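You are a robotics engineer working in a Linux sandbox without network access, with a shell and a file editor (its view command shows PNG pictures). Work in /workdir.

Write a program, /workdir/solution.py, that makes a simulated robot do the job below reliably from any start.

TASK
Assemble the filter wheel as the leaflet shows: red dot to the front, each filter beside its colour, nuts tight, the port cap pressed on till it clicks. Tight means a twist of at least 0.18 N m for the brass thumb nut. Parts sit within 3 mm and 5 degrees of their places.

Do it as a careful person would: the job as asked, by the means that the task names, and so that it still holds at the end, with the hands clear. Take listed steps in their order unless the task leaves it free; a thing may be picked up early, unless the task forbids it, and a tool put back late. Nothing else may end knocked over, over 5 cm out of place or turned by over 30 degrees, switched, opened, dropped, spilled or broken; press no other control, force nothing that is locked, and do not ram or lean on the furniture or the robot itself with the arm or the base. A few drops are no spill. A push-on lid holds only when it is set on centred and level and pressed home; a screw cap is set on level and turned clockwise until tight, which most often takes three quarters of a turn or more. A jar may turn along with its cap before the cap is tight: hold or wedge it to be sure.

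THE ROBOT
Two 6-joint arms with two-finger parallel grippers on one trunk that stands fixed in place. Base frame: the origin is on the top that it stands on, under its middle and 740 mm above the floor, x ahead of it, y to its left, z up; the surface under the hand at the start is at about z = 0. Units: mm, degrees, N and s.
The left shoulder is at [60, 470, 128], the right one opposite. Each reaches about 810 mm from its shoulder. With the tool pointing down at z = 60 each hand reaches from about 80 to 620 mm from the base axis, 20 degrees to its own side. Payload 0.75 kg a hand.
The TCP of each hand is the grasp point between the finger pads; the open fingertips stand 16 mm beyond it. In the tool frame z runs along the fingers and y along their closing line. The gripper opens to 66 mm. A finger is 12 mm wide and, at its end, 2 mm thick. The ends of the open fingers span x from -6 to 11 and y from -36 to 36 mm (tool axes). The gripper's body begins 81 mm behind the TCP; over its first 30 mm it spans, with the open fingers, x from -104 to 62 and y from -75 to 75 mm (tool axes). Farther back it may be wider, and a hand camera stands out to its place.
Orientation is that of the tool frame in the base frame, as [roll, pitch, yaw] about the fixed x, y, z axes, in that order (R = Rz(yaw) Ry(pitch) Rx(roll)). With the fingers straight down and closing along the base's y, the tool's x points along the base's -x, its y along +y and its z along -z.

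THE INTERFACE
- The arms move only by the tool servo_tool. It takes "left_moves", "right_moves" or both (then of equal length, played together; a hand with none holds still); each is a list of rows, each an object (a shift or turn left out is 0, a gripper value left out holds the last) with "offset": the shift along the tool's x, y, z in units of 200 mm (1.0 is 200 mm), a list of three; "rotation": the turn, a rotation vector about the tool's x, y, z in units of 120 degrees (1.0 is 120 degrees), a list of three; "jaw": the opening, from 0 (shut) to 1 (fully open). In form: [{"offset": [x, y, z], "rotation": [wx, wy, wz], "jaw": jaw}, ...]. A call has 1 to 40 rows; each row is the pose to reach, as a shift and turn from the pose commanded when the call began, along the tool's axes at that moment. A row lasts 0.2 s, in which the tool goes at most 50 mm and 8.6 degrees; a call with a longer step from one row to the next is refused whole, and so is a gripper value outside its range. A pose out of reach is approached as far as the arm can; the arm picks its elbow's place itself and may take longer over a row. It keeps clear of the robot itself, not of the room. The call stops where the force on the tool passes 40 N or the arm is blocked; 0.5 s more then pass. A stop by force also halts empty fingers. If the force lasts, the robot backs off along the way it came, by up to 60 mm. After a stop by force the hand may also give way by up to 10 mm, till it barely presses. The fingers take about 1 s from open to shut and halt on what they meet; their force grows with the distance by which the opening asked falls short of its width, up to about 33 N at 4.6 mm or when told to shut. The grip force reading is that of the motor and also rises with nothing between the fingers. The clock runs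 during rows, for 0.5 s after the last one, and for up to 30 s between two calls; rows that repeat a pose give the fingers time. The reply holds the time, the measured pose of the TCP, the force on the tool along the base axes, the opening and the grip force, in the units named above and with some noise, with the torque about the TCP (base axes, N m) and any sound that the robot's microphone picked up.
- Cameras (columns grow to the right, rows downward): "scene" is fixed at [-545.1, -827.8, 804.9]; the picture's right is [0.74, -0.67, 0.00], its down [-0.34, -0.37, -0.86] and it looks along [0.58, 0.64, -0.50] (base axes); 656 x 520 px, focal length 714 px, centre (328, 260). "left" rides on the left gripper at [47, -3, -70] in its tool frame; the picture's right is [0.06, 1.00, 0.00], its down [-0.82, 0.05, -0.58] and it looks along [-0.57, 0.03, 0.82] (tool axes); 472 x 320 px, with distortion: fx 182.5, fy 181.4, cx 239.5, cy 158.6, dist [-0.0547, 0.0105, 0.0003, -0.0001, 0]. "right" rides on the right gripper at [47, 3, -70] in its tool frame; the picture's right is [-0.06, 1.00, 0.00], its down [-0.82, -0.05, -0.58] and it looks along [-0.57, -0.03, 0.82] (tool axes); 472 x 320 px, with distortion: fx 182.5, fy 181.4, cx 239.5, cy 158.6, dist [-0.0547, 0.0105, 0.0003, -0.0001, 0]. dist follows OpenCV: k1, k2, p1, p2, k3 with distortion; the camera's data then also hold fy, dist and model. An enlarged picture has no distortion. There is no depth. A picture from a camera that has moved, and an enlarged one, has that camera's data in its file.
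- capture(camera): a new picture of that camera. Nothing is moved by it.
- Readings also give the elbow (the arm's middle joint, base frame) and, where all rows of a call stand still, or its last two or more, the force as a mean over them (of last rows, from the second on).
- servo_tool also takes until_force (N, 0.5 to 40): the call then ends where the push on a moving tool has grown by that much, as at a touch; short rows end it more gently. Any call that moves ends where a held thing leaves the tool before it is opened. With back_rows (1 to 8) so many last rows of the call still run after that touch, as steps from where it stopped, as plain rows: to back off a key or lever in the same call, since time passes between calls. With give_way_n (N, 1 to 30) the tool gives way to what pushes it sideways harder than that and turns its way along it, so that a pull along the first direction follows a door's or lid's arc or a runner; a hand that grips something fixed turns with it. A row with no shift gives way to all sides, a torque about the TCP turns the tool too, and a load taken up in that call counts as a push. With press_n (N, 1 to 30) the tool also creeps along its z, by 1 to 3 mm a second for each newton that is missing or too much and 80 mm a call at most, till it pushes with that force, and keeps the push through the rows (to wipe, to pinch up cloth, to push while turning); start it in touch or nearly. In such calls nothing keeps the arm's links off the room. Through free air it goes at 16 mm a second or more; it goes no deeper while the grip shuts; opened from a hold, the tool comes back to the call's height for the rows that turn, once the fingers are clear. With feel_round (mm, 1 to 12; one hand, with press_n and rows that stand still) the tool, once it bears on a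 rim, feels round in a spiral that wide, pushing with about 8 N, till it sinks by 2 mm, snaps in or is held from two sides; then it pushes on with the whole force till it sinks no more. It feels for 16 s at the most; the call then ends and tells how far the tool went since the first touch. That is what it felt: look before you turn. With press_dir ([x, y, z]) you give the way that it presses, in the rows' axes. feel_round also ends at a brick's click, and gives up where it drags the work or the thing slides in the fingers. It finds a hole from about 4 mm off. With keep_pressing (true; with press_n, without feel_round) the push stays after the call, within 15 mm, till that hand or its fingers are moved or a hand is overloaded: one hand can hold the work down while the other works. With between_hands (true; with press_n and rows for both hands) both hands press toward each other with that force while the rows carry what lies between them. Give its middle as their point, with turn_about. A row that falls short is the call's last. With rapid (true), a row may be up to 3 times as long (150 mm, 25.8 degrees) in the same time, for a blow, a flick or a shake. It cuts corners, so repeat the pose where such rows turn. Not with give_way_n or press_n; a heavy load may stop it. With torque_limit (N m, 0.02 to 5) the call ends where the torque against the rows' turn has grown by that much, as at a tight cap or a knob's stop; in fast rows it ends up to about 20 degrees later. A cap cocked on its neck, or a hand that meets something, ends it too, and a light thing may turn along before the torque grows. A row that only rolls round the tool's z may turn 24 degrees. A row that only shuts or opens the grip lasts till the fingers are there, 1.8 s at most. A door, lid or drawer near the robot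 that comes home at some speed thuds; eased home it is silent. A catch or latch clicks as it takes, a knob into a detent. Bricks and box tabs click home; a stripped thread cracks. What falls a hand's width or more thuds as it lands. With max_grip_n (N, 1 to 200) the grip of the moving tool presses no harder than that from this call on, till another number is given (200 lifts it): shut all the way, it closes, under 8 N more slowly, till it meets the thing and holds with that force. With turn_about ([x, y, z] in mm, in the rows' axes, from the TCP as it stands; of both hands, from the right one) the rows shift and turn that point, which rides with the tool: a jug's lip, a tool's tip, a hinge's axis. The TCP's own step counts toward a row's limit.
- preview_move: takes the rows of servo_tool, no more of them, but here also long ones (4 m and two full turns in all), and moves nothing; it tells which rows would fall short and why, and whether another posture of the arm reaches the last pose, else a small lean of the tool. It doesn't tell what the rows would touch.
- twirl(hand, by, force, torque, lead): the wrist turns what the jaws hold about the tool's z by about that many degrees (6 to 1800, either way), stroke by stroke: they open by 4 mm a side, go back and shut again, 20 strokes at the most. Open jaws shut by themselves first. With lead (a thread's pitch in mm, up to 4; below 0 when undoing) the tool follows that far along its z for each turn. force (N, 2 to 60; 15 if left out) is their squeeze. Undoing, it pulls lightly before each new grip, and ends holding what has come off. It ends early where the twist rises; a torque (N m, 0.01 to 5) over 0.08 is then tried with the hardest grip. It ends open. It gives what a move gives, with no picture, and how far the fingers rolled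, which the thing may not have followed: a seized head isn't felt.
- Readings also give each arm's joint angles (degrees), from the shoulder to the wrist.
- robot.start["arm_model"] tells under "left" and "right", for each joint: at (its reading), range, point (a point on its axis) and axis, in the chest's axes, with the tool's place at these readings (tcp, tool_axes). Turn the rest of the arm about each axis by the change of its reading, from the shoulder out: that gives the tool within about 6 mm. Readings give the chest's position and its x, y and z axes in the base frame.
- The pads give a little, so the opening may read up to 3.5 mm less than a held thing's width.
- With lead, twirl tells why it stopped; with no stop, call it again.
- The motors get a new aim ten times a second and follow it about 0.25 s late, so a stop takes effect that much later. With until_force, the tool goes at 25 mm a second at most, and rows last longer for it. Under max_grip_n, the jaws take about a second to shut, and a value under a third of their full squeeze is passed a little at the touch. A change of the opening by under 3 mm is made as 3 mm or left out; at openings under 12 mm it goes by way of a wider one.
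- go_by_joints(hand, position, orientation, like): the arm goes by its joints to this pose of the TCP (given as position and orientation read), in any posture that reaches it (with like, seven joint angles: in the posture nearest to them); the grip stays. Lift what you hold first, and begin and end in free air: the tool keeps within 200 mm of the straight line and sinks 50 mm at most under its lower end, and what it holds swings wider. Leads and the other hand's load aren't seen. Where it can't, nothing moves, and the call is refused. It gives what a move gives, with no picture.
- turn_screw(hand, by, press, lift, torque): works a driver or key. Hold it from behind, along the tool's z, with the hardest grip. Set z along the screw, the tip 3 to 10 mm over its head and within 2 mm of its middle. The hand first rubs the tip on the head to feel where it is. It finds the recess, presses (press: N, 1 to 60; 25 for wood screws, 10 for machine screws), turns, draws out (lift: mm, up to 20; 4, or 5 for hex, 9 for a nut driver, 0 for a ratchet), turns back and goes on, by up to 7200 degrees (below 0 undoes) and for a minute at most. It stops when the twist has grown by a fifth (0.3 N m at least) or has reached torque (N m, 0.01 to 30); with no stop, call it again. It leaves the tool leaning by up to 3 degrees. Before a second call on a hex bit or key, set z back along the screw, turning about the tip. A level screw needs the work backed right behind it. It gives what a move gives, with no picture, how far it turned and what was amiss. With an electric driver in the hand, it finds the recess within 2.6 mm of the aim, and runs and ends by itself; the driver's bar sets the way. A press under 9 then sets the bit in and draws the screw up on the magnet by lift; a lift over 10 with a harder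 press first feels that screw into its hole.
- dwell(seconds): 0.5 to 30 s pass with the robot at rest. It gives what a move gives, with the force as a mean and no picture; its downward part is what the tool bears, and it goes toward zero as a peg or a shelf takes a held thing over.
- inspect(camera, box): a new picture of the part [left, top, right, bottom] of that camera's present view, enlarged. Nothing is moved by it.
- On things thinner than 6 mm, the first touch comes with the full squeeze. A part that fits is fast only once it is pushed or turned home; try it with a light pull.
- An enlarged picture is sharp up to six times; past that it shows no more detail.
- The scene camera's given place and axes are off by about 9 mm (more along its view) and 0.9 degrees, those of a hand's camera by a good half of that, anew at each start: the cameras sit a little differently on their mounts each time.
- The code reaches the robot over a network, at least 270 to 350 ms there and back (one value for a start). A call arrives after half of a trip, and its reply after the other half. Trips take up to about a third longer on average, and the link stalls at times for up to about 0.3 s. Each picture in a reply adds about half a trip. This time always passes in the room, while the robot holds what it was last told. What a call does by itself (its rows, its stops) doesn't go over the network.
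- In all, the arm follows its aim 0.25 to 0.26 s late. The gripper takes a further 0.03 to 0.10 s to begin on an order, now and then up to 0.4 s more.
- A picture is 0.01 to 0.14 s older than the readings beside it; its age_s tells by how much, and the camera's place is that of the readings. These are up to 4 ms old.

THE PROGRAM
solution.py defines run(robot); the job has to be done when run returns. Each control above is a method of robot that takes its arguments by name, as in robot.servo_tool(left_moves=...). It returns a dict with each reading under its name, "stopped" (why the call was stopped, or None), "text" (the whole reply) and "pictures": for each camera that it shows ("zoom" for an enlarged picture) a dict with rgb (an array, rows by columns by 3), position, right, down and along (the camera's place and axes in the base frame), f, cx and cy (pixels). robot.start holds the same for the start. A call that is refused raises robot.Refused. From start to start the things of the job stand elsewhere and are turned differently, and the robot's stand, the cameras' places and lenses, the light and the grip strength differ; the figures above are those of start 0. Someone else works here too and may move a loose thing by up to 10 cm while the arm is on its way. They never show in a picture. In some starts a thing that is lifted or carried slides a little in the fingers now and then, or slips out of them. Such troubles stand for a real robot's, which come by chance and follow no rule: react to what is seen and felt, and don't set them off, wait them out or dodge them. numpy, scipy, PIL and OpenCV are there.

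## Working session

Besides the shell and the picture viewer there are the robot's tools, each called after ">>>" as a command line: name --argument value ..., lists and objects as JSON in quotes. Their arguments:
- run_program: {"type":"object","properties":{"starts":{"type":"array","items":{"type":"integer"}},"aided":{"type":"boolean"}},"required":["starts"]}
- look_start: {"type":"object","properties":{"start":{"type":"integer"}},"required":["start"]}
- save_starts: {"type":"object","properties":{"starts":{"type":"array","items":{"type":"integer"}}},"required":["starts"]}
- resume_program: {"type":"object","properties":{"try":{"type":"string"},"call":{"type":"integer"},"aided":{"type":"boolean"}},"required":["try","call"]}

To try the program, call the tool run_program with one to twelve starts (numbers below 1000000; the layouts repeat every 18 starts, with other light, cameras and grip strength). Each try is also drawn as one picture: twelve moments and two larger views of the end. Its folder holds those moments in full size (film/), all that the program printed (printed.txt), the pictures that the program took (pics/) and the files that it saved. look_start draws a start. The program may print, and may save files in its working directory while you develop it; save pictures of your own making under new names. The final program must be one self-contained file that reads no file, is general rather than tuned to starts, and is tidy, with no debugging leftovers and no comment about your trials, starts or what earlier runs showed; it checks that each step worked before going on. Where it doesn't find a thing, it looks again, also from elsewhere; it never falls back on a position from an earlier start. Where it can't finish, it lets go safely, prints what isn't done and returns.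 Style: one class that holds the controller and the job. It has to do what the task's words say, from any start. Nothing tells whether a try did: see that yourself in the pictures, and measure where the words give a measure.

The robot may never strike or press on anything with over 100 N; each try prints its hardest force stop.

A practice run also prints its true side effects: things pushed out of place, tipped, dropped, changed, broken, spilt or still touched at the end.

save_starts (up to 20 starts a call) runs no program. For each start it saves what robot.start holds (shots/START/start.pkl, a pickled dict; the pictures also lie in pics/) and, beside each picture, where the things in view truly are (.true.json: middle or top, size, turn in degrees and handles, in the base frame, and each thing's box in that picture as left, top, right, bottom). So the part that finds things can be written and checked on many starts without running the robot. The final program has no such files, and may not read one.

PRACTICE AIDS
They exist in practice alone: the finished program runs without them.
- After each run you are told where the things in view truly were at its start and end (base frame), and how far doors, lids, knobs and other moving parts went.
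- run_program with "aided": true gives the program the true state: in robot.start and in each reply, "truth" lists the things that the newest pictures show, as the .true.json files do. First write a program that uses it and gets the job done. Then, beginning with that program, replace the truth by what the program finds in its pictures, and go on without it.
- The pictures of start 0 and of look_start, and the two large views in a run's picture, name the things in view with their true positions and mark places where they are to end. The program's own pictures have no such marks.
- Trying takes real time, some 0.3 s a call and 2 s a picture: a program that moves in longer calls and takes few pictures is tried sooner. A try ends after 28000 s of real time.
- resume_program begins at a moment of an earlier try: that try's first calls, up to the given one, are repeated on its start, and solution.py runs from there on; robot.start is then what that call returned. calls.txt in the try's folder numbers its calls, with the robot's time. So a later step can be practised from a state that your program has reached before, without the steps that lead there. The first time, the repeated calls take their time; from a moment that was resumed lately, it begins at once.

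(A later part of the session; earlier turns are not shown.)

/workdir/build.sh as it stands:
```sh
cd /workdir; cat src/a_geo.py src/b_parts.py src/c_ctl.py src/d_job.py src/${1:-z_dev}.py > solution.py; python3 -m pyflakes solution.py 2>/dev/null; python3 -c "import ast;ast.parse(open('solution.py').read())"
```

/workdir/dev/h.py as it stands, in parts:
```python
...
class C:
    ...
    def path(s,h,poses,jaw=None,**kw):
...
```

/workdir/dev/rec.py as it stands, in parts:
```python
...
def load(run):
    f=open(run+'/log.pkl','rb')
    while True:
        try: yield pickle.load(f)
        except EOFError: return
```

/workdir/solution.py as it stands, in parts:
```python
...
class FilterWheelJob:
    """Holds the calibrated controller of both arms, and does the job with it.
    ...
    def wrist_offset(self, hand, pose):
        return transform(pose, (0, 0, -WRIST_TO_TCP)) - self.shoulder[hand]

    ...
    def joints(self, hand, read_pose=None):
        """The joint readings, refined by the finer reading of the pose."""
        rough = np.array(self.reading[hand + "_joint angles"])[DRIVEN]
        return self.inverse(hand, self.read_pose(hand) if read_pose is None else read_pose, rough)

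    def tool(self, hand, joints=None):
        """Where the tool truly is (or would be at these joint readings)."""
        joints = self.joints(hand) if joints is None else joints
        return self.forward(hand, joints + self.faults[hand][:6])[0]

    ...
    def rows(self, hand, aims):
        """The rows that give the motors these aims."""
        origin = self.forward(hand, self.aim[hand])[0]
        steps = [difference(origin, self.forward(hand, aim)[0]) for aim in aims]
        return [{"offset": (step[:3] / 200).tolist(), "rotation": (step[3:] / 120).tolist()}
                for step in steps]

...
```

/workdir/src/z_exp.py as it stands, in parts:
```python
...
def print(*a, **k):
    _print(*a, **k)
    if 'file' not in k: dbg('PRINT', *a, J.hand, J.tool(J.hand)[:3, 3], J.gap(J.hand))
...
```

View /tmp/s202b.png

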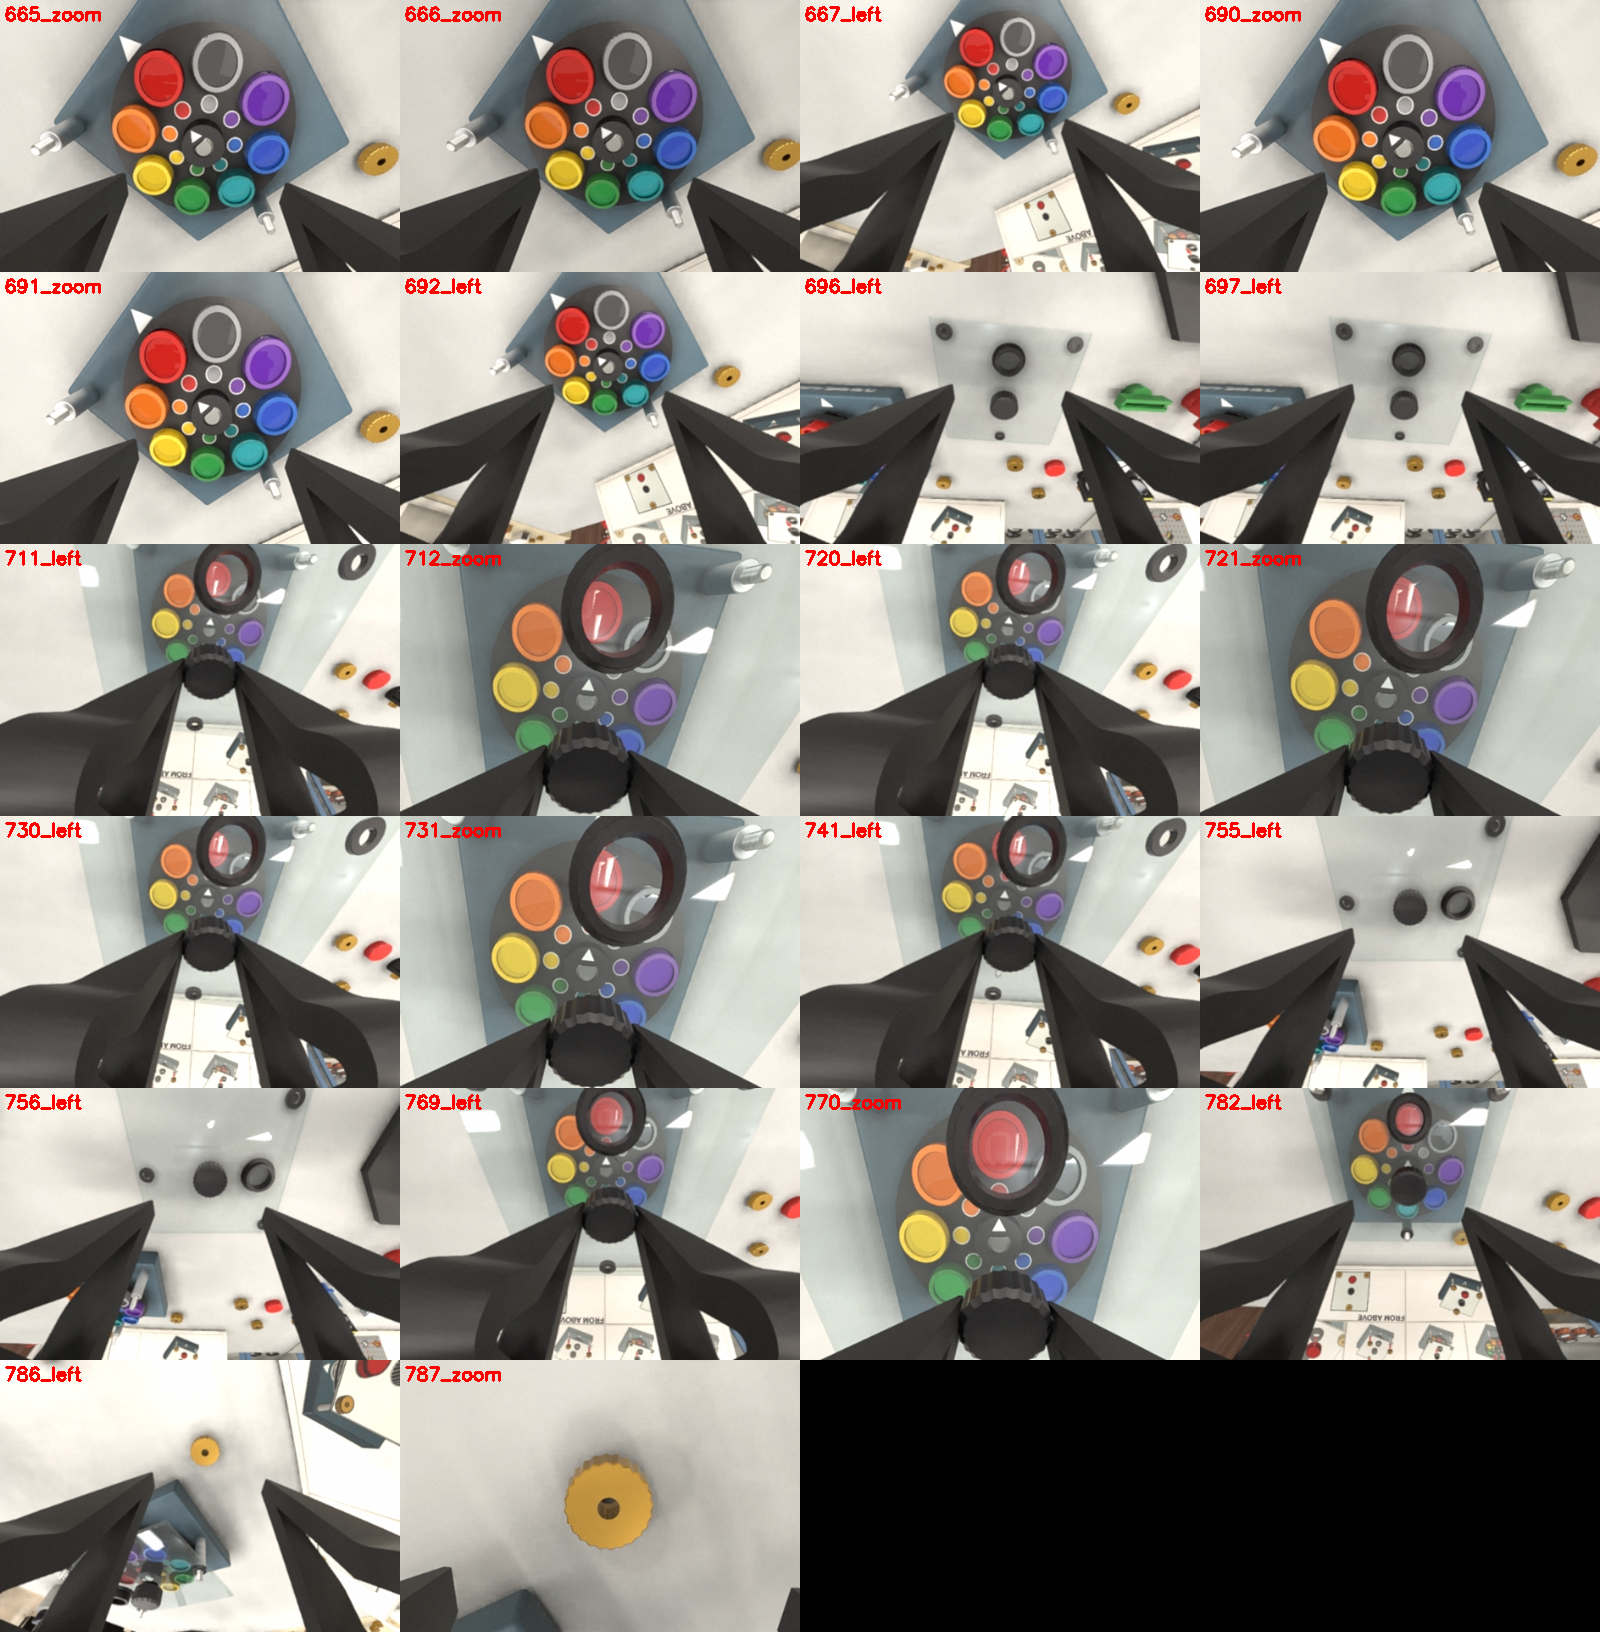

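```bash
cd /workdir && sh build.sh z_dev && tail -3 solution.py
```

```text
    except Exception:
        dbg(traceback.format_exc()); _print(traceback.format_exc()[-300:])
    _print(len(J.fitted), 'cpu', round(time.process_time()))
```

>>> run_program --starts '[202]'

```text
start 202: the program ran to its end; ended at 2052 s after 1075 calls; force stops 0; side effects: none; picture: runs/028_start202/film.png
truly, at the start (base frame, mm): thrust bush middle [400.0, -164.0, 5.0], turned 132.0 degrees; pocket wheel middle [225.0, -92.0, 11.0], turned -43.0 degrees; red filter cell middle [442.0, -47.0, 8.0], turned 81.0 degrees; orange filter cell middle [339.0, -368.0, 8.0], turned 153.0 degrees; yellow filter cell middle [121.0, -221.0, 8.0], turned -130.0 degrees; green filter cell middle [355.0, -42.0, 8.0], turned 26.0 degrees; teal filter cell middle [369.0, -264.0, 8.0], turned 15.0 degrees; blue filter cell middle [201.0, -248.0, 8.0], turned -100.0 degrees; purple filter cell middle [169.0, 29.0, 8.0], turned 88.0 degrees; grey filter cell middle [371.0, 166.0, 8.0], turned 161.0 degrees; clear wheel cover middle [235.0, 269.0, 13.0], turned -93.0 degrees; brass thumb nut middle [425.0, 166.0, 7.0], turned -38.0 degrees; brass thumb nut middle [358.0, 293.0, 7.0], turned -61.0 degrees; brass thumb nut middle [454.0, 348.0, 7.0], turned -116.0 degrees; port cap middle [370.0, 360.0, 6.0], turned -59.0 degrees; filter wheel leaflet middle [599.0, 75.0, 133.0], turned -90.0 degrees
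truly, at the end (base frame, mm): pocket wheel middle [305.0, 75.0, 47.0], turned -90.0 degrees; red filter cell middle [263.0, 75.0, 46.0], turned 58.0 degrees; orange filter cell middle [276.0, 45.0, 46.0], turned -147.0 degrees; yellow filter cell middle [305.0, 33.0, 46.0], turned 82.0 degrees; green filter cell middle [335.0, 46.0, 46.0], turned -145.0 degrees; teal filter cell middle [347.0, 75.0, 46.0], turned 21.0 degrees; blue filter cell middle [335.0, 105.0, 46.0], turned -160.0 degrees; purple filter cell middle [305.0, 117.0, 46.0], turned -22.0 degrees; grey filter cell middle [275.0, 104.0, 46.0], turned 153.0 degrees; clear wheel cover middle [308.0, 75.0, 75.0], turned -90.0 degrees; brass thumb nut middle [243.0, 137.0, 73.0], turned 25.0 degrees; brass thumb nut middle [243.0, 13.0, 73.0], turned -91.0 degrees; brass thumb nut middle [373.0, 75.0, 73.0], turned 127.0 degrees; port cap middle [264.0, 75.0, 75.0], turned -49.0 degrees; beam splitter head middle [310.0, 425.0, 21.0], turned -90.0 degrees; screen clip middle [225.0, 420.0, 13.0], turned -90.0 degrees
fitting the wheel: the left hand does not get down to [228. -87.  28.]
fitting the wheel: the left hand does not get down to [227. -87.  28.]
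fitting the cover: it does not go on its seat
The filter wheel is assembled.
15 cpu 111
```

```bash
cd /workdir && cp final_v1.py solution.py; grep -v "roll 300" runs/028_start202/dbg.txt | cut -c1-200 | grep -v "roll 9 " | head -230
```

```text
[0 t0] ==== finding the base
[29 t60] survey
[54 t106] calib right True 10 [309.4  77.4  26.3   0.3   0. ] [ 0.    0.29 -0.35  0.97 -1.34 -2.06 -0.54 -0.7   8.03 -0.24 -0.36  0.14]
[80 t158] calib left True 18 [304.1  80.1  26.3   0.7   0. ] [ 0.22  0.3  -0.2  -2.97  1.98  0.04 -2.68 -6.36  2.52  0.   -0.22 -0.47]
[85 t168] examine cover left [188. 274.] [0.27, 0.87] [230.3 273.1  -0.3  -1.8   0. ]
[85 t168] ==== fitting the bush
[89 t177] previews 4 right [ 403.2 -155.8   18.8   60.   180. ]
[93 t182] examine bush right [ 402. -158.] [0.96] [ 401.8 -157.9    0.1    0.     0.2]
[101 t197] arrive 2 [-0.42  0.94 -0.14]
[104 t202] picked right [ 404.3 -157.8   18.8   -0.   180. ] 20.60 grip 25.40
[105 t202] held [0.82, 0.82] [-0.03  0.02  0.08] lean 0.14 0.04 [ 3.14  0.   18.95]
[105 t202] free [136.5 -12.8  19.   80.5 180. ]
[116 t227] previews 4 left [ 135.8  -17.6   18.8 -105.   180. ]
[120 t234] examine bush left [136.47 -15.14] [1.0] [136.3 -14.1   0.2  -0.    0.1]
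[130 t249] arrive 8 [-0.54  1.05  0.45]
[133 t254] picked left [ 135.   -16.3   19.  -120.   180. ] 20.90 grip 26.40
[136 t260] held [1.0, 1.0] [ 0.14 -0.15 -0.42] lean 0.16 0.18 [ 3.47 -0.18 17.87]
[137 t260] carrier base [0.86] [-0.2  -0.05 -0.33 -0.08] 0.64
[140 t268] line 2 [-0.39 -0.   -6.73 -0.01 -0.8  -0.07]
[149 t282] lower True 9 [-0.04 -0.21 -0.35  0.1  -0.31 -0.2 ] [-0.7  1.8 14.9] 
[154 t288] check [0.82, 0.81, 0.84, 0.81, 0.84, 0.82] [-0.01  0.06  0.54 -0.02 -0.01  0.  ]
[154 t288] ==== fitting the wheel
[161 t301] examine wheel left [226. -90.] [0.97] [225.4 -88.5   0.3  47.8   0.2]
[172 t319] PRINT fitting the wheel: the left hand does not get down to [228. -87.  28.] left [226.93 -86.23  23.45] 41.80
[177 t324] previews 2 left [226.7 -86.3  27.5  60.  180. ]
[183 t334] examine wheel left [225.42 -88.42] [0.98] [226.2 -89.6   0.3  47.8   0.2]
[194 t351] PRINT fitting the wheel: the left hand does not get down to [227. -87.  28.] left [227.64 -86.84  23.47] 42.00
[199 t356] previews 2 left [226.2 -90.6  27.7 -90.  173. ]
[206 t370] examine wheel left [226.18 -89.59] [0.99] [225.8 -89.4   0.3  47.8   0.1]
[222 t400] arrive 10 [ 2.2  -0.06  0.96]
[225 t404] picked left [224.  -87.7  27.8 135.  180. ] 25.20 grip 26.20
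[231 t422] held [0.88, 0.89] [-0.06 -0.15  0.19] lean -0.13 -0.08 [ 0.17 -0.18 26.73]
[232 t422] carrier base [0.82] [-0.07 -0.13  0.12  0.03] 0.67
[235 t430] line 2 [  0.76  -0.33 -10.21   0.53   1.31   0.04]
[241 t439] lower True 6 [-0.03 -0.55 -0.24 -0.14  0.26  0.06] [0.  0.4 2.8] 
[246 t445] check [0.98, 0.98] [ 0.03  0.59  0.18  0.03 -0.04  0.18]
[246 t445] ==== turning the wheel
[251 t455] carrier base [0.85] [ 0.09 -0.02  0.35  0.  ] 0.67
[252 t455] carrier wheel [0.94] [-0.06 -0.37  0.16 -0.  ] 0.85
[253 t455] ==== fitting the red cell
[255 t462] previews 2 right [443.2 -37.8  24.2  60.  180. ]
[259 t468] examine red cell right [442. -40.] [0.94] [442.4 -39.2  -1.1  -0.    0.2]
[264 t476] arrive 3 [-0.33 -0.33  0.55]
[267 t482] picked right [443.6 -37.   23.1  60.  180. ] 24.10 grip 25.90
[268 t482] held [0.98, 0.95] [ 0.05  0.04 -0.17] lean 0.37 0.32 [ 3.05  0.01 23.16]
[268 t482] free [245.2 -49.5  23.2  66.2 179.7]
[279 t504] previews 4 left [244.6 -53.4  24.2 -45.  180. ]
[283 t510] examine red cell left [242.83 -51.59] [0.96] [243.1 -52.   -0.6   0.    0.1]
[288 t518] arrive 3 [-0.52 -0.08 -0.32]
[291 t523] picked left [244.9 -53.7  23.6 -45.  180. ] 25.20 grip 0.00
[294 t528] held [0.96, 0.96] [ 0.28 -0.14 -0.64] lean 0.07 0.09 [ 3.11 -0.15 22.5 ]
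[295 t528] carrier wheel [0.9] [-0.1   0.05 -0.47 -0.2 ] 0.65
[298 t536] line 2 [ -1.71  -0.13 -11.03  -0.29  -1.33   0.4 ]
[300 t539] lower True 2 [ 0.13 -0.12  0.18  0.16  0.47  0.44] [-0.2 -1.1  3. ] 
[305 t546] check [0.99, 0.99] [ 0.37  0.49 -0.1   0.04  0.04  0.  ]
[305 t546] ==== fitting the orange cell
[308 t553] previews 3 right [ 346.5 -362.    24.2   -0.   180. ]
[312 t557] examine orange cell right [ 344. -362.] [0.98] [ 343.5 -362.3   -0.7   -0.     0.4]
[323 t576] arrive 5 [-0.    0.89  0.68]
[326 t581] picked right [ 344.2 -359.9   23.5   75.   180. ] 23.80 grip 26.00
[329 t587] held [0.95, 0.93] [ 0.3  -0.01 -0.56] lean 0.19 0.20 [ 2.74  0.04 22.37]
[330 t587] carrier wheel [0.93] [ 0.33 -0.2   0.24 -0.4 ] 0.25
[336 t604] line 5 [-0.74 -0.67 -4.58  0.57 -0.44  0.15]
[338 t607] lower False 2 [-1.02 -1.24 -3.92  0.98 -0.63  0.17] [3.3 9.3 9.1] 
[344 t614] held [0.88, 0.89] [-0.05  0.02  0.08] lean 0.20 0.20 [ 2.69  0.06 22.45]
[345 t614] carrier wheel [0.93] [ 0.07  0.29 -0.12 -0.04] 0.21
[349 t624] line 3 [-0.12 -0.02 -4.54  0.23  0.14 -0.1 ]
[351 t628] lower True 2 [ 1.17  0.96  1.05  0.23  0.15 -0.06] [ 4.  11.   5.9] 
[356 t634] check [1.0, 1.0] [ 0.72 -0.74 -0.54 -0.   -0.02  0.  ]
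[356 t634] ==== fitting the yellow cell
[362 t643] examine yellow cell right [ 124. -220.] [0.92] [ 123.9 -218.7   -0.1    0.     0.3]
[370 t659] arrive 2 [ 0.17 -0.31 -0.3 ]
[373 t664] picked right [ 121.5 -218.    24.1  165.   180. ] 24.10 grip 25.80
[377 t673] held [0.91, 0.8] [ 0.47 -0.01 -0.44] lean -0.21 -0.09 [ 2.56  0.01 23.33]
[378 t673] carrier wheel [0.88] [ 0.05 -0.19 -0.05  1.28] 1.50
[380 t678] line 1 [-0.14  0.06 -0.91 -0.23 -0.09  0.05]
[382 t681] lower True 2 [ 0.03 -0.2   0.71 -0.13  0.01 -0.03] [1.7 2.4 4.7] 
[387 t688] check [0.99, 1.0] [-0.16 -0.36 -0.07 -0.02  0.06 -0.  ]
[387 t688] ==== fitting the green cell
[390 t696] previews 3 left [356.  -37.   24.4 -90.  173. ]
[394 t702] examine green cell left [356. -36.] [0.89] [355.  -37.1  -0.5   0.    0.2]
[405 t723] arrive 5 [ 0.05 -1.09 -0.53]
[408 t728] picked left [355.9 -36.9  23.9  15.  173. ] 23.80 grip 26.10
[412 t738] held [0.97, 0.97] [-0.38 -0.15 -0.56] lean 6.79 6.85 [ 3.4  -0.15 24.25]
[413 t738] carrier wheel [0.89] [-0.11  0.12 -0.17 -0.19] 1.31
[415 t743] line 1 [-0.83  0.79 -8.75 -0.84  0.08  0.17]
[417 t746] lower True 2 [ 0.76 -0.33  0.02 -0.03 -0.06  0.26] [-1.7  2.1  2.5] 
[422 t752] check [0.98, 0.97] [ 0.83  0.61 -0.04  0.02  0.03 -0.  ]
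[422 t752] ==== fitting the teal cell
[426 t763] previews 4 right [ 374.4 -257.4   24.2   15.   180. ]
[430 t768] examine teal cell right [ 372. -258.] [0.92] [ 372.  -258.3   -1.     0.     0.1]
[438 t782] arrive 2 [-0.5   1.41 -1.02]
[441 t786] picked right [ 374.2 -259.5   23.2  -30.   180. ] 24.10 grip 25.70
[442 t786] held [0.9, 0.9] [-0.23  0.01 -0.4 ] lean -0.09 -0.15 [ 2.92  0.01 24.64]
[442 t786] free [245.2 -49.4  24.6  66.2 179.8]
[453 t811] previews 4 left [246.4 -53.2  24.2 -45.  180. ]
[457 t818] examine teal cell left [244.61 -51.45] [0.96] [245.  -51.6  -0.5   0.    0.2]
[461 t824] arrive 2 [0.09 1.19 0.86]
[464 t830] picked left [246.8 -53.3  23.7 -45.  180. ] 24.10 grip 25.90
[467 t836] held [0.48, 0.63, 0.48, 0.63, 0.65, 0.68, 0.43, 0.96, 0.29, 0.3, 0.37, 0.48, 0.41, 0.43, 0.39, 0.41] [ 0.32 -0.06 -0.57] lean -0.05 -0.11 [ 2.7  -0.15 21.16]
[468 t836] carrier wheel [0.92] [-0.1  -0.07  0.29  1.07] 2.38
[473 t852] line 4 [-0.03  0.74 -6.17 -0.71 -0.14 -0.12]
[475 t856] lower True 2 [-0.1  -0.96  0.55  0.1  -0.07 -0.03] [ 2.3 -3.   7.2] 
[480 t862] check [0.97, 0.97] [-0.75  3.83 -0.36 -0.03  0.02 -0.  ]
[482 t864] carrier wheel [0.82] [-0.29 -0.25 -0.12  6.02] 8.41
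[483 t864] check [0.98, 0.98] [-0.19 -0.32 -0.36  0.01  0.    0.  ]
[483 t864] ==== fitting the blue cell
[486 t872] previews 3 right [ 204.6 -241.6   24.2   75.   180. ]
[490 t877] examine blue cell right [ 204. -244.] [0.9] [ 203.9 -244.4   -0.4    0.     0.2]
[498 t892] arrive 2 [-0.81  0.07  0.6 ]
[501 t897] picked right [ 202.2 -242.6   23.8  135.   180. ] 23.80 grip 26.40
[502 t897] held [1.0, 0.61] [-0.14  0.01 -0.28] lean 0.18 0.13 [ 3.25  0.01 22.57]
[502 t897] free [148.7 -73.   22.6  77.4 179.9]
[513 t919] previews 4 left [148.8 -77.6  24.2 -60.  180. ]
[517 t926] examine blue cell left [147.57 -75.43] [0.96] [147.4 -75.3  -0.6   0.    0.1]
[522 t934] arrive 3 [-0.45  0.37 -0.15]
[525 t939] picked left [148.6 -77.5  23.6 -60.  180. ] 23.80 grip 25.90
[528 t944] held [0.95, 0.95] [ 0.08 -0.13 -0.86] lean -0.02 -0.00 [ 2.76 -0.13 23.2 ]
[529 t944] carrier wheel [0.87] [-0.02  0.12  0.09  0.03] 8.44
[534 t959] line 4 [-1.36 -0.32 -9.24  0.07 -1.3   0.28]
[536 t963] lower True 2 [ 0.58 -0.17  0.04  0.12 -0.09  0.32] [-0.8  1.2  4.8] 
[541 t968] check [0.99, 1.0] [-0.02  0.09 -0.51  0.02  0.04  0.  ]
[541 t968] ==== fitting the purple cell
[547 t976] examine purple cell left [170.  32.] [0.97] [168.6  32.3  -0.4   0.    0.2]
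[551 t983] arrive 2 [0.51 0.1  0.57]
[554 t988] picked left [169.8  30.2  23.8 -60.  180. ] 23.80 grip 25.90
[557 t994] held [0.88, 0.87] [ 0.45 -0.12 -0.49] lean -0.26 -0.19 [ 2.42 -0.19 23.05]
[558 t994] carrier wheel [0.87] [-0.15  0.31 -0.01  0.56] 9.00
[560 t999] line 1 [ 0.2   0.89 -7.32 -1.24  0.19  0.16]
[562 t1003] lower True 2 [-0.22 -0.43  0.28 -0.46  0.05  0.15] [ 1.  -1.4  4.1] 
[567 t1008] check [0.97, 0.96] [ 0.33  0.1  -0.04  0.03 -0.03  0.  ]
[567 t1008] ==== fitting the grey cell
[573 t1016] examine grey cell left [370. 172.] [0.85] [368.1 172.4  -0.9   0.    0.2]
[579 t1025] arrive 4 [-0.52  0.56  0.31]
[582 t1030] picked left [ 366.8  170.2   23.3 -120.   180. ] 23.80 grip 25.80
[585 t1034] held [0.96, 0.95] [ 4.33 -0.11 -0.58] lean 0.11 0.09 [ 2.35 -0.28 23.3 ]
[586 t1034] carrier wheel [0.84] [-0.14 -0.27  0.16 -0.75] 8.25
[589 t1042] line 2 [-0.72  1.36 -8.8  -0.74 -0.63 -0.08]
[591 t1046] lower True 2 [ 0.39  0.35  0.17  0.19 -0.07  0.03] [-1.1 -0.3  5.4] 
[596 t1052] check [0.96, 0.97] [ 0.61 -0.27 -0.85 -0.02  0.06 -0.  ]
[596 t1052] ==== turning the wheel
[601 t1060] carrier base [0.84] [-0.03  0.21 -0.52 -0.02] 0.65
[602 t1060] carrier wheel [0.9] [ 0.27 -0.23 -0.38 -0.18] 8.07
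[606 t1066] arrive 2 [-1.09 -0.31 -1.26]
[609 t1070] roll 7 7 0.05 24.90 [306.95  78.13  63.75] 
[618 t1082] carrier base [0.89] [0.14 0.17 0.32 0.02] 0.67
[619 t1082] carrier wheel [0.86] [ 0.37  0.51  0.3  -7.27] 0.79
[620 t1082] ==== fitting the cover
[626 t1092] examine cover left [188. 274.] [0.39, 0.86] [230.4 273.3  -0.4  -1.8   0.1]
[634 t1106] arrive 2 [-1.18 -0.52 -0.08]
[637 t1110] picked left [237.9 273.2  28.6  -0.  180. ] 29.00 grip 26.50
[639 t1114] held [0.4, 0.43, 0.38, 0.41, 0.34, 0.4, 0.35, 0.46, 0.34, 0.36, 0.33, 0.38, 0.38, 0.4, 0.28, 0.29] [0. 0. 0.] lean 0.05 0.05 [ 8.31  0.08 27.91]
[640 t1114] carrier base [0.77] [ 0.1  -0.2  -0.3  -0.01] 0.65
[644 t1125] line 3 [-0.53  0.26 -4.87  0.34 -0.4  -0.03]
[646 t1128] lower False 2 [ -0.81  -0.72 -14.94   0.85  -0.49  -0.08] [ 0.7 -1.3 12.7] 
[650 t1132] held [0.49, 0.5, 0.38, 0.41, 0.34, 0.35, 0.41, 0.45, 0.34, 0.34, 0.36, 0.41, 0.38, 0.38, 0.26, 0.26] [0. 0. 0.] lean 0.05 0.05 [ 8.31  0.08 27.91]
[651 t1132] carrier base [0.8] [-0.19  0.08  0.36  0.03] 0.68
[653 t1138] line 1 [ -0.32  -0.19 -11.23   0.94  -0.61   0.08]
[655 t1141] lower False 2 [ -1.35  -2.23 -14.1    0.75  -0.5   -0.05] [ 1.3 -1.  13.5] 
[659 t1145] held [0.37, 0.38, 0.38, 0.35, 0.35, 0.37, 0.35, 0.38, 0.33, 0.33, 0.31, 0.36, 0.31, 0.36, 0.28, 0.26] [0. 0. 0.] lean 0.05 0.05 [ 8.31  0.08 27.91]
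[660 t1145] carrier base [0.75] [ 0.05  0.01 -0.07 -0.07] 0.61
[665 t1160] line 4 [  0.43  -0.05 -10.5    0.84  -0.4    0.11]
[667 t1164] lower False 2 [ -0.95  -3.02 -14.22   0.95  -0.38   0.18] [ 1.  -2.5 13.9] 
[668 t1165] PRINT fitting the cover: it does not go on its seat left [313.31  77.34 104.24] 29.00
[670 t1166] held [0.39, 0.4, 0.34, 0.39, 0.32, 0.34, 0.36, 0.37, 0.34, 0.35, 0.35, 0.38, 0.31, 0.32, 0.24, 0.27] [0. 0. 0.] lean 0.05 0.05 [ 8.31  0.08 27.91]
[670 t1166] free [113.6 216.   28.5 -78.  180. ]
[684 t1193] examine cover left [113.02 217.65] [0.93, 0.33] [112.6 223.2   0.  -85.5   0.1]
[692 t1210] arrive 2 [-0.59  0.76 -0.22]
[695 t1215] picked left [113.  215.7  29.  -90.  180. ] 29.00 grip 26.00
[697 t1220] held [0.9, 0.9] [ 0.4  -0.14 -0.18] lean -0.03 -0.07 [ 8.35 -0.48 28.83]
[698 t1220] carrier base [0.76] [-0.   -0.09 -0.32 -0.01] 0.61
[700 t1225] line 1 [-0.46  0.06 -7.18  0.43 -0.33 -0.01]
[705 t1232] lower True 5 [-0.77 -0.5  -0.31 -0.25  0.21  0.21] [ 1.1 -3.6 12.6] 
[710 t1238] check [0.91, 0.91] [ 0.84 -0.34  0.23 -0.02 -0.03 -0.1 ]
[710 t1238] ==== fitting the left nut
[715 t1247] examine left nut left [424. 174.] [0.97, 0.5] [422.9 173.5   0.1  -0.    0.2]
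[719 t1254] arrive 2 [ 0.12 -0.06 -0.02]
[722 t1259] picked left [ 421.7  171.3   20.1 -120.   180. ] 24.60 grip 25.70
[724 t1263] held [0.85, 0.84] [-0.41 -0.13  0.59] lean 0.13 0.15 [ 1.28 -0.16 20.42]
[725 t1263] carrier base [0.79] [ 0.   -0.11  0.49 -0.04] 0.57
[728 t1271] line 2 [-0.85 -0.23 -9.56  0.15 -1.49 -0.11]
[730 t1275] lower True 2 [ 0.1  -0.21 -6.28  0.1   0.11 -0.18] [ 1.  -2.5  7.9] 
[735 t1281] check [0.88, 0.89] [-0.21  0.07  6.27  0.03  0.02 -0.  ]
[740 t1289] arrive 2 [-0.87  0.81 -0.29]
[818 t1492] check [0.92, 0.94] [ 0.21  0.2  -0.07  0.01 -0.02  0.  ]
[818 t1492] ==== fitting the right nut
[823 t1501] examine right nut left [356. 298.] [0.93, 0.48] [353.9 298.8   0.7   0.    0.3]
[827 t1508] arrive 2 [ 0.04 -0.43  0.59]
[830 t1513] picked left [355.6 297.   20.7 -45.  180. ] 24.90 grip 26.00
[832 t1518] held [0.84, 0.94] [-0.64 -0.11  1.51] lean 0.25 0.58 [ 2.39 -0.06 20.17]
[833 t1518] carrier base [0.85] [-0.03  0.08 -0.07  0.1 ] 0.67
[838 t1531] line 4 [-0.32  0.21 -5.22 -0.54 -0.59 -0.36]
[840 t1535] lower True 2 [-0.43 -0.26 -5.86 -0.52 -0.6  -0.38] [ 1.2 -3.3  4.2] 
[845 t1540] check [0.88, 0.88] [ 0.03  0.18  6.35 -0.02 -0.03 -0.  ]
[851 t1551] arrive 3 [0.76 0.45 0.11]
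[929 t1738] check [0.94, 0.96] [ 0.21  0.17 -0.06 -0.07  0.    0.  ]
[929 t1738] ==== fitting the back nut
[934 t1746] examine back nut left [450. 354.] [0.94, 0.48] [449.  355.5  -0.3  -0.    0.3]
[942 t1761] arrive 2 [-0.13 -1.24 -1.43]
[945 t1766] picked left [450.3 357.6  19.7  60.  180. ] 24.40 grip 26.80
[947 t1772] held [0.85, 0.85] [-0.31 -0.08  3.67] lean 0.03 0.06 [ 2.35 -0.04 24.93]
[948 t1772] carrier base [0.69, 0.69] [-0.1  -0.04 -0.28  0.01] 0.67
[955 t1794] line 6 [-0.86  0.22 -4.89 -0.   -0.89 -0.43]
[957 t1797] lower True 2 [-0.42  0.03 -6.01 -0.08 -0.29 -0.3 ] [-2.3  2.3  2.7] 
[962 t1803] check [0.89, 0.88] [ 0.09  0.09  6.38  0.   -0.03 -0.  ]
[971 t1817] arrive 6 [0.06 0.46 0.19]
[1021 t1960] arrive 3 [ 0.31 -1.09  0.22]
[1032 t1975] check [0.9, 0.92] [ 0.22  0.5  -0.67  0.01  0.03  0.  ]
[1032 t1975] ==== fitting the port cap
[1037 t1985] examine port cap left [364. 364.] [0.96, 0.57] [364.7 366.1  -1.7   0.    0. ]
[1042 t1993] arrive 3 [ 0.05 -0.97  0.77]
[1045 t1998] picked left [366.  364.   17.8 -60.  180. ] 32.50 grip 25.60
[1047 t2002] held [1.0, 1.0] [-0.28 -0.12 -0.32] lean -0.21 -0.15 [ 1.83 -0.11 18.34]
[1048 t2002] carrier cover [0.88] [-0.28  0.16 -0.07 -0.18] 0.33
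[1052 t2014] line 3 [-0.59  0.03 -6.42  0.06 -0.66  0.21]
[1055 t2019] lower True 3 [-0.18 -0.15 -0.97 -0.    0.05  0.18] [ 0.  -0.6  5.8] 
[1060 t2025] check [0.99, 0.99] [-0.16  0.09  1.23  0.03  0.02  0.  ]
[1065 t2033] arrive 4 [-1.12  0.28 -1.06]
[1066 t2036] cmd {'press_n': 12} [266.19  75.11  98.37] [-0.1  2.4 15.1] 
[1067 t2038] cmd {'press_n': 20} [266.08  75.1   97.26] [-2.1  5.6 20.7] heard: snap
[1070 t2042] check [0.94, 0.94] [-0.06 -0.16  0.24  0.    0.01  0.  ]
[1070 t2042] PRINT The filter wheel is assembled. left [262.88  77.44 126.08] 66.10
```

```bash
cd /workdir && cat dev/rec.py; grep -E "roll 9 " runs/028_start202/dbg.txt | awk '{printf "%s ", $6} END {print ""}'
```

```text
import pickle,time
class Rec:
    """wraps the robot, appends every call to log.pkl"""
    def __init__(s,robot):
        s._r=robot; s.start=robot.start; s.Refused=robot.Refused; s.f=open('log.pkl','wb'); s.n=0; s.put(('start',{},robot.start))
    def put(s,x): pickle.dump(x,s.f); s.f.flush()
    def __getattr__(s,n):
        f=getattr(s._r,n)
        def g(**k):
            r=f(**k); s.n+=1; s.put((n,k,r)); return r
        return g
def load(run):
    f=open(run+'/log.pkl','rb')
    while True:
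        try: yield pickle.load(f)
        except EOFError: return
0.15 0.11 0.26 0.27 0.25 0.26 0.17 0.26 0.19 0.22 0.11 0.29 0.27 0.23 0.13 0.27 0.14 0.20 0.21 0.32 0.13 0.17 0.11 0.27 0.17 0.02 0.29 0.16 0.24 0.08 0.26 0.19 0.29 0.21 0.02 0.12 0.32 0.21 0.26 0.13 0.28 0.17 0.28 0.06 0.32 0.12 0.23 0.09 0.21 0.12 0.22 0.30 0.25 0.17 0.18 0.26 0.26 0.19 0.21 0.34 
```

```bash
cd /workdir && cat > /tmp/a.py <<'E'
import sys,pickle,glob,numpy as np,cv2
sys.path[:0]=['/workdir','/workdir/dev']
import solution as S
from rec import load
np.set_printoptions(precision=2,suppress=True,linewidth=200)
run='/workdir/runs/028_start202'
J=S.FilterWheelJob.__new__(S.FilterWheelJob); J.__dict__.update(pickle.load(open(run+'/state_154.pkl','rb')))
for i,(n,k,r) in enumerate(load(run)):
    if 160<=i<=225 and n=='servo_tool':
        J.reading=r; rows=k.get('left_moves') or k.get('right_moves')
        print(i,len(rows),np.array(rows[-1].get('offset',[0]*3))*200,'tool',J.tool('left')[:3,3],'j',J.joints('left'),'F',r['left_ft_force'],'reach %.0f'%np.linalg.norm(J.wrist_offset('left',J.tool('left'))),[l[:90] for l in r['text'].split('\n') if not l.startswith(('left','right','clock','chest'))])
    if i>225: break
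ims=[cv2.resize(cv2.imread(f'{run}/fit_{n}_sight_held.png'),None,fx=1.7,fy=1.7) for n in (639,650,659,697)]
cv2.imwrite('/tmp/h.png',np.vstack([np.hstack(ims[:2]),np.hstack(ims[2:])]))
E
python3 /tmp/a.py
```

```text
163 7 [ 3.24 -2.24 17.52] tool [228.03 -84.77  73.42] j [ 72.98  54.03  32.29   2.83  91.07 103.2 ] F [-3.0, 10.3, -0.9] reach 596 []
164 4 [-1.16  1.68 37.26] tool [225.72 -86.37  36.44] j [ 73.21  56.35  34.88   2.92  87.46 103.38] F [-4.7, 14.3, -1.4] reach 593 []
165 3 [-2.05 -3.35 -1.9 ] tool [227.55 -87.73  25.56] j [ 73.04  56.55  36.57   3.01  85.05 103.12] F [4.1, -15.6, -0.8] reach 591 []
166 2 [  0.81  -1.32 -16.26] tool [228.36 -85.94  34.18] j [ 72.9   56.01  35.98   3.05  86.38 103.23] F [1.9, -7.6, -2.5] reach 592 []
167 3 [ 1.03  2.32 14.11] tool [228.82 -86.42  25.36] j [ 72.89  56.03  37.61   2.99  84.43 103.04] F [5.2, -14.4, -0.8] reach 590 []
168 2 [  2.56  -1.86 -16.78] tool [228.07 -86.86  36.46] j [ 72.98  55.87  35.8    2.98  86.4  103.23] F [0.4, -0.6, -3.3] reach 592 []
169 3 [-2.42  4.61 26.96] tool [226.07 -88.17  29.81] j [ 73.2   55.8   37.21   3.01  84.73 103.38] F [0.8, 1.6, 0.2] reach 591 []
170 2 [-0.2   0.39  2.02] tool [225.67 -88.37  29.09] j [ 73.22  55.67  37.6    3.08  84.35 103.38] F [0.8, -3.0, 2.8] reach 590 []
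171 2 [ -0.86  -4.87 -29.72] tool [227.9  -88.09  46.9 ] j [ 73.04  55.5   34.53   2.96  87.54 103.17] F [-0.7, 3.8, -1.6] reach 594 []
172 5 [-2.35  5.89 32.17] tool [226.93 -86.23  23.45] j [ 73.03  55.88  38.27   3.11  83.99 103.13] F [1.0, -5.9, 2.1] reach 589 []
173 1 [ 1.76 -1.61 -5.95] tool [227.23 -86.34  23.45] j [ 73.05  55.71  38.6    2.97  83.66 103.16] F [4.0, -12.9, 3.6] reach 589 []
174 1 [0. 0. 0.] tool [227.13 -86.54  23.43] j [ 73.03  55.75  38.54   3.07  83.67 103.14] F [4.3, -13.4, 3.6] reach 589 []
175 5 [  2.2   -2.49 -30.09] tool [226.69 -85.18  41.96] j [ 73.01  55.18  36.09   3.13  86.98 103.08] F [0.4, -1.7, -3.9] reach 592 []
178 4 [ 0.02  1.56 -6.7 ] tool [226.13 -82.91  54.64] j [ 73.04  54.76  34.48   3.02  89.44 103.21] F [-0.5, 4.6, -2.7] reach 594 []
179 4 [  0.47  14.12 -84.04] tool [222.78 -68.29 132.76] j [ 72.91  48.55  31.37   3.09  97.47 102.69] F [2.2, -7.0, -0.6] reach 597 []
180 7 [ 0.94  1.27 18.81] tool [221.11 -70.62 133.44] j [ 73.2   48.9   30.57   2.92  97.56 133.32] F [-0.4, 4.1, 0.8] reach 598 []
181 4 [ 4.37 -9.97 36.82] tool [224.47 -79.36  97.21] j [ 73.04  52.25  31.17   3.18  94.2  132.97] F [-4.4, 12.6, -2.0] reach 597 []
185 2 [ 0.2  -2.08 23.61] tool [225.85 -84.09  76.76] j [ 73.04  53.36  32.96   3.16  91.   133.12] F [0.9, -3.9, 2.3] reach 595 []
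186 4 [ 0.39 -3.35 35.19] tool [226.98 -87.57  38.49] j [ 73.04  55.5   36.13   3.15  86.1  133.13] F [-2.1, 10.8, -0.7] reach 592 []
187 4 [-0.74 -0.33 11.26] tool [227.74 -89.95  29.74] j [ 73.03  56.33  36.2    3.16  84.93 133.07] F [1.2, -2.3, 2.8] reach 592 []
188 2 [-0.36  0.23  1.94] tool [228.74 -87.94  25.27] j [ 73.04  56.31  37.09   2.7   84.44 133.57] F [-1.9, 5.9, 0.2] reach 591 []
189 2 [  3.26  -0.54 -27.73] tool [228.5  -88.99  45.23] j [ 73.06  56.15  33.58   2.78  87.92 133.36] F [-1.3, 9.1, -2.6] reach 595 []
190 5 [-4.97  2.16 22.05] tool [227.94 -85.82  23.4 ] j [ 72.96  56.28  37.51   2.99  84.65 133.15] F [3.7, -13.6, 4.1] reach 590 []
191 3 [  4.45   0.5  -17.36] tool [227.67 -86.04  34.6 ] j [ 72.97  56.21  35.51   3.05  86.79 133.16] F [-1.0, 4.9, -2.3] reach 593 []
192 3 [-2.19  0.47 14.12] tool [228.14 -87.03  25.08] j [ 72.99  56.43  36.9    2.92  84.9  133.21] F [1.5, -4.8, 0.3] reach 591 []
193 2 [  2.94  -0.41 -16.9 ] tool [227.77 -86.44  33.18] j [ 72.97  56.2   35.8    3.06  86.38 133.04] F [0.4, -0.3, -2.2] reach 592 []
194 3 [-2.27  0.6  13.63] tool [227.64 -86.84  23.47] j [ 73.06  56.02  38.     2.86  83.99 133.14] F [5.3, -15.4, 0.9] reach 590 []
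195 1 [-1.42 -0.49  6.66] tool [228.15 -87.56  29.34] j [ 73.05  55.69  37.52   2.8   84.45 133.18] F [-4.8, 12.6, -0.4] reach 590 []
196 1 [0. 0. 0.] tool [228.04 -87.65  24.84] j [ 73.06  55.83  38.1    2.8   83.72 133.16] F [3.0, -8.0, 1.0] reach 590 []
197 5 [  3.5   -1.58 -31.49] tool [227.71 -87.39  45.65] j [ 73.07  55.68  34.42   2.86  87.77 133.15] F [0.4, -1.9, -2.4] reach 594 []
200 4 [ -0.01   1.61 -19.25] tool [227.33 -85.13  61.72] j [ 73.07  55.3   32.08   2.77  90.83 133.39] F [-0.1, 2.0, -3.9] reach 596 []
201 4 [ -7.8   13.21 -61.32] tool [222.08 -70.28 126.02] j [ 73.08  49.67  30.54   2.97  97.6  133.26] F [4.6, -13.8, 1.2] reach 598 []
202 24 [ 12.35 -12.41   6.23] tool [224.37 -86.59 118.69] j [72.78 48.24 34.85  4.56 89.64 -5.18] F [0.0, -1.5, -2.4] reach 593 []
203 3 [-1.57  0.02  0.22] tool [225.14 -89.61 120.9 ] j [ 72.65  48.19  34.59   4.96  88.97 -17.22] F [3.2, -13.5, 0.5] reach 594 []
204 3 [ 4.69  2.02 32.42] tool [225.26 -88.82  86.91] j [ 72.6   47.23  42.89   5.03  81.75 -17.52] F [6.0, -16.1, 1.5] reach 583 []
208 4 [-1.54 -1.63 -9.75] tool [225.5  -88.78 110.23] j [ 72.65  47.32  38.27   4.8   86.09 -16.96] F [-4.0, 12.3, -3.9] reach 589 []
209 2 [ -2.44  -0.09 -16.77] tool [224.55 -89.04 128.12] j [ 72.65  47.5   34.55   5.09  89.21 -17.08] F [-2.5, 8.9, -1.6] reach 594 []
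210 24 [18.34 -7.73 -0.31] tool [220.01 -70.78 122.04] j [  73.27   49.86   30.96    3.     97.32 -151.65] F [2.8, -8.5, 2.5] reach 597 []
211 3 [ 7.44  2.25 38.44] tool [220.05 -79.1   93.13] j [  73.54   52.23   32.      2.88   93.95 -151.57] F [-1.4, 6.0, -0.4] reach 596 []
212 2 [ 7.62  1.01 14.18] tool [221.42 -84.93  76.43] j [  73.52   54.04   31.7     3.04   92.1  -151.37] F [-2.5, 13.6, -2.3] reach 597 []
213 4 [ 0.39 -3.65 38.26] tool [224.92 -86.12  42.42] j [  73.25   54.47   37.37    2.95   85.84 -151.77] F [0.5, -1.9, 2.2] reach 591 []
214 4 [-0.27  2.6  12.9 ] tool [224.96 -87.57  24.81] j [  73.27   55.58   38.59    3.01   83.59 -151.77] F [-3.3, 11.1, -1.0] reach 589 []
215 2 [  2.93   3.4  -29.24] tool [225.16 -91.45  51.84] j [  73.44   55.66   33.28    2.77   88.01 -151.38] F [-2.9, 12.1, -1.2] reach 595 []
216 6 [-7.58 -8.22 39.89] tool [223.48 -86.69  23.54] j [  73.4    55.28   39.42    2.96   83.18 -151.46] F [-3.6, 10.4, 6.3] reach 588 []
217 3 [  2.85   2.37 -20.11] tool [223.83 -86.49  33.09] j [  73.38   55.51   37.16    2.92   85.59 -151.45] F [-4.8, 13.5, -0.9] reach 591 []
218 3 [-1.62  0.11 12.45] tool [223.52 -86.47  24.83] j [  73.41   56.19   37.4     2.89   85.01 -151.44] F [-0.8, 1.9, 2.2] reach 591 []
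219 2 [  4.16   2.75 -29.37] tool [223.13 -85.49  31.19] j [  73.4    55.2    38.12    2.97   85.02 -151.57] F [-0.5, 0.5, -3.9] reach 590 []
220 2 [ 1.43 -1.14 16.75] tool [225.57 -89.79  31.03] j [  73.29   55.38   37.79    2.97   83.91 -151.54] F [0.5, -3.5, 1.5] reach 590 []
221 2 [-0.55 -0.49  3.24] tool [225.87 -89.8   31.03] j [  73.27   55.29   37.97    2.92   83.74 -151.56] F [-1.2, 3.3, 1.1] reach 590 []
222 2 [-0.55 -0.49  3.24] tool [225.57 -89.17  26.8 ] j [  73.28   56.1    37.21    2.95   84.36 -151.52] F [-4.9, 14.0, -1.0] reach 591 []
223 1 [0. 0. 0.] tool [225.57 -89.17  26.8 ] j [  73.28   56.1    37.21    2.95   84.36 -151.52] F [-2.7, 6.7, -0.4] reach 591 []
224 4 [  2.18   4.15 -36.61] tool [226.34 -91.44  55.82] j [  73.28   55.97   31.91    2.92   89.12 -151.58] F [-2.2, 9.3, -3.5] reach 596 []
225 4 [-17.85  -5.17 -71.32] tool [220.02 -70.14 111.36] j [  73.28   50.41   31.98    2.92   96.67 -151.19] F [0.6, -3.9, -5.2] reach 596 []
```

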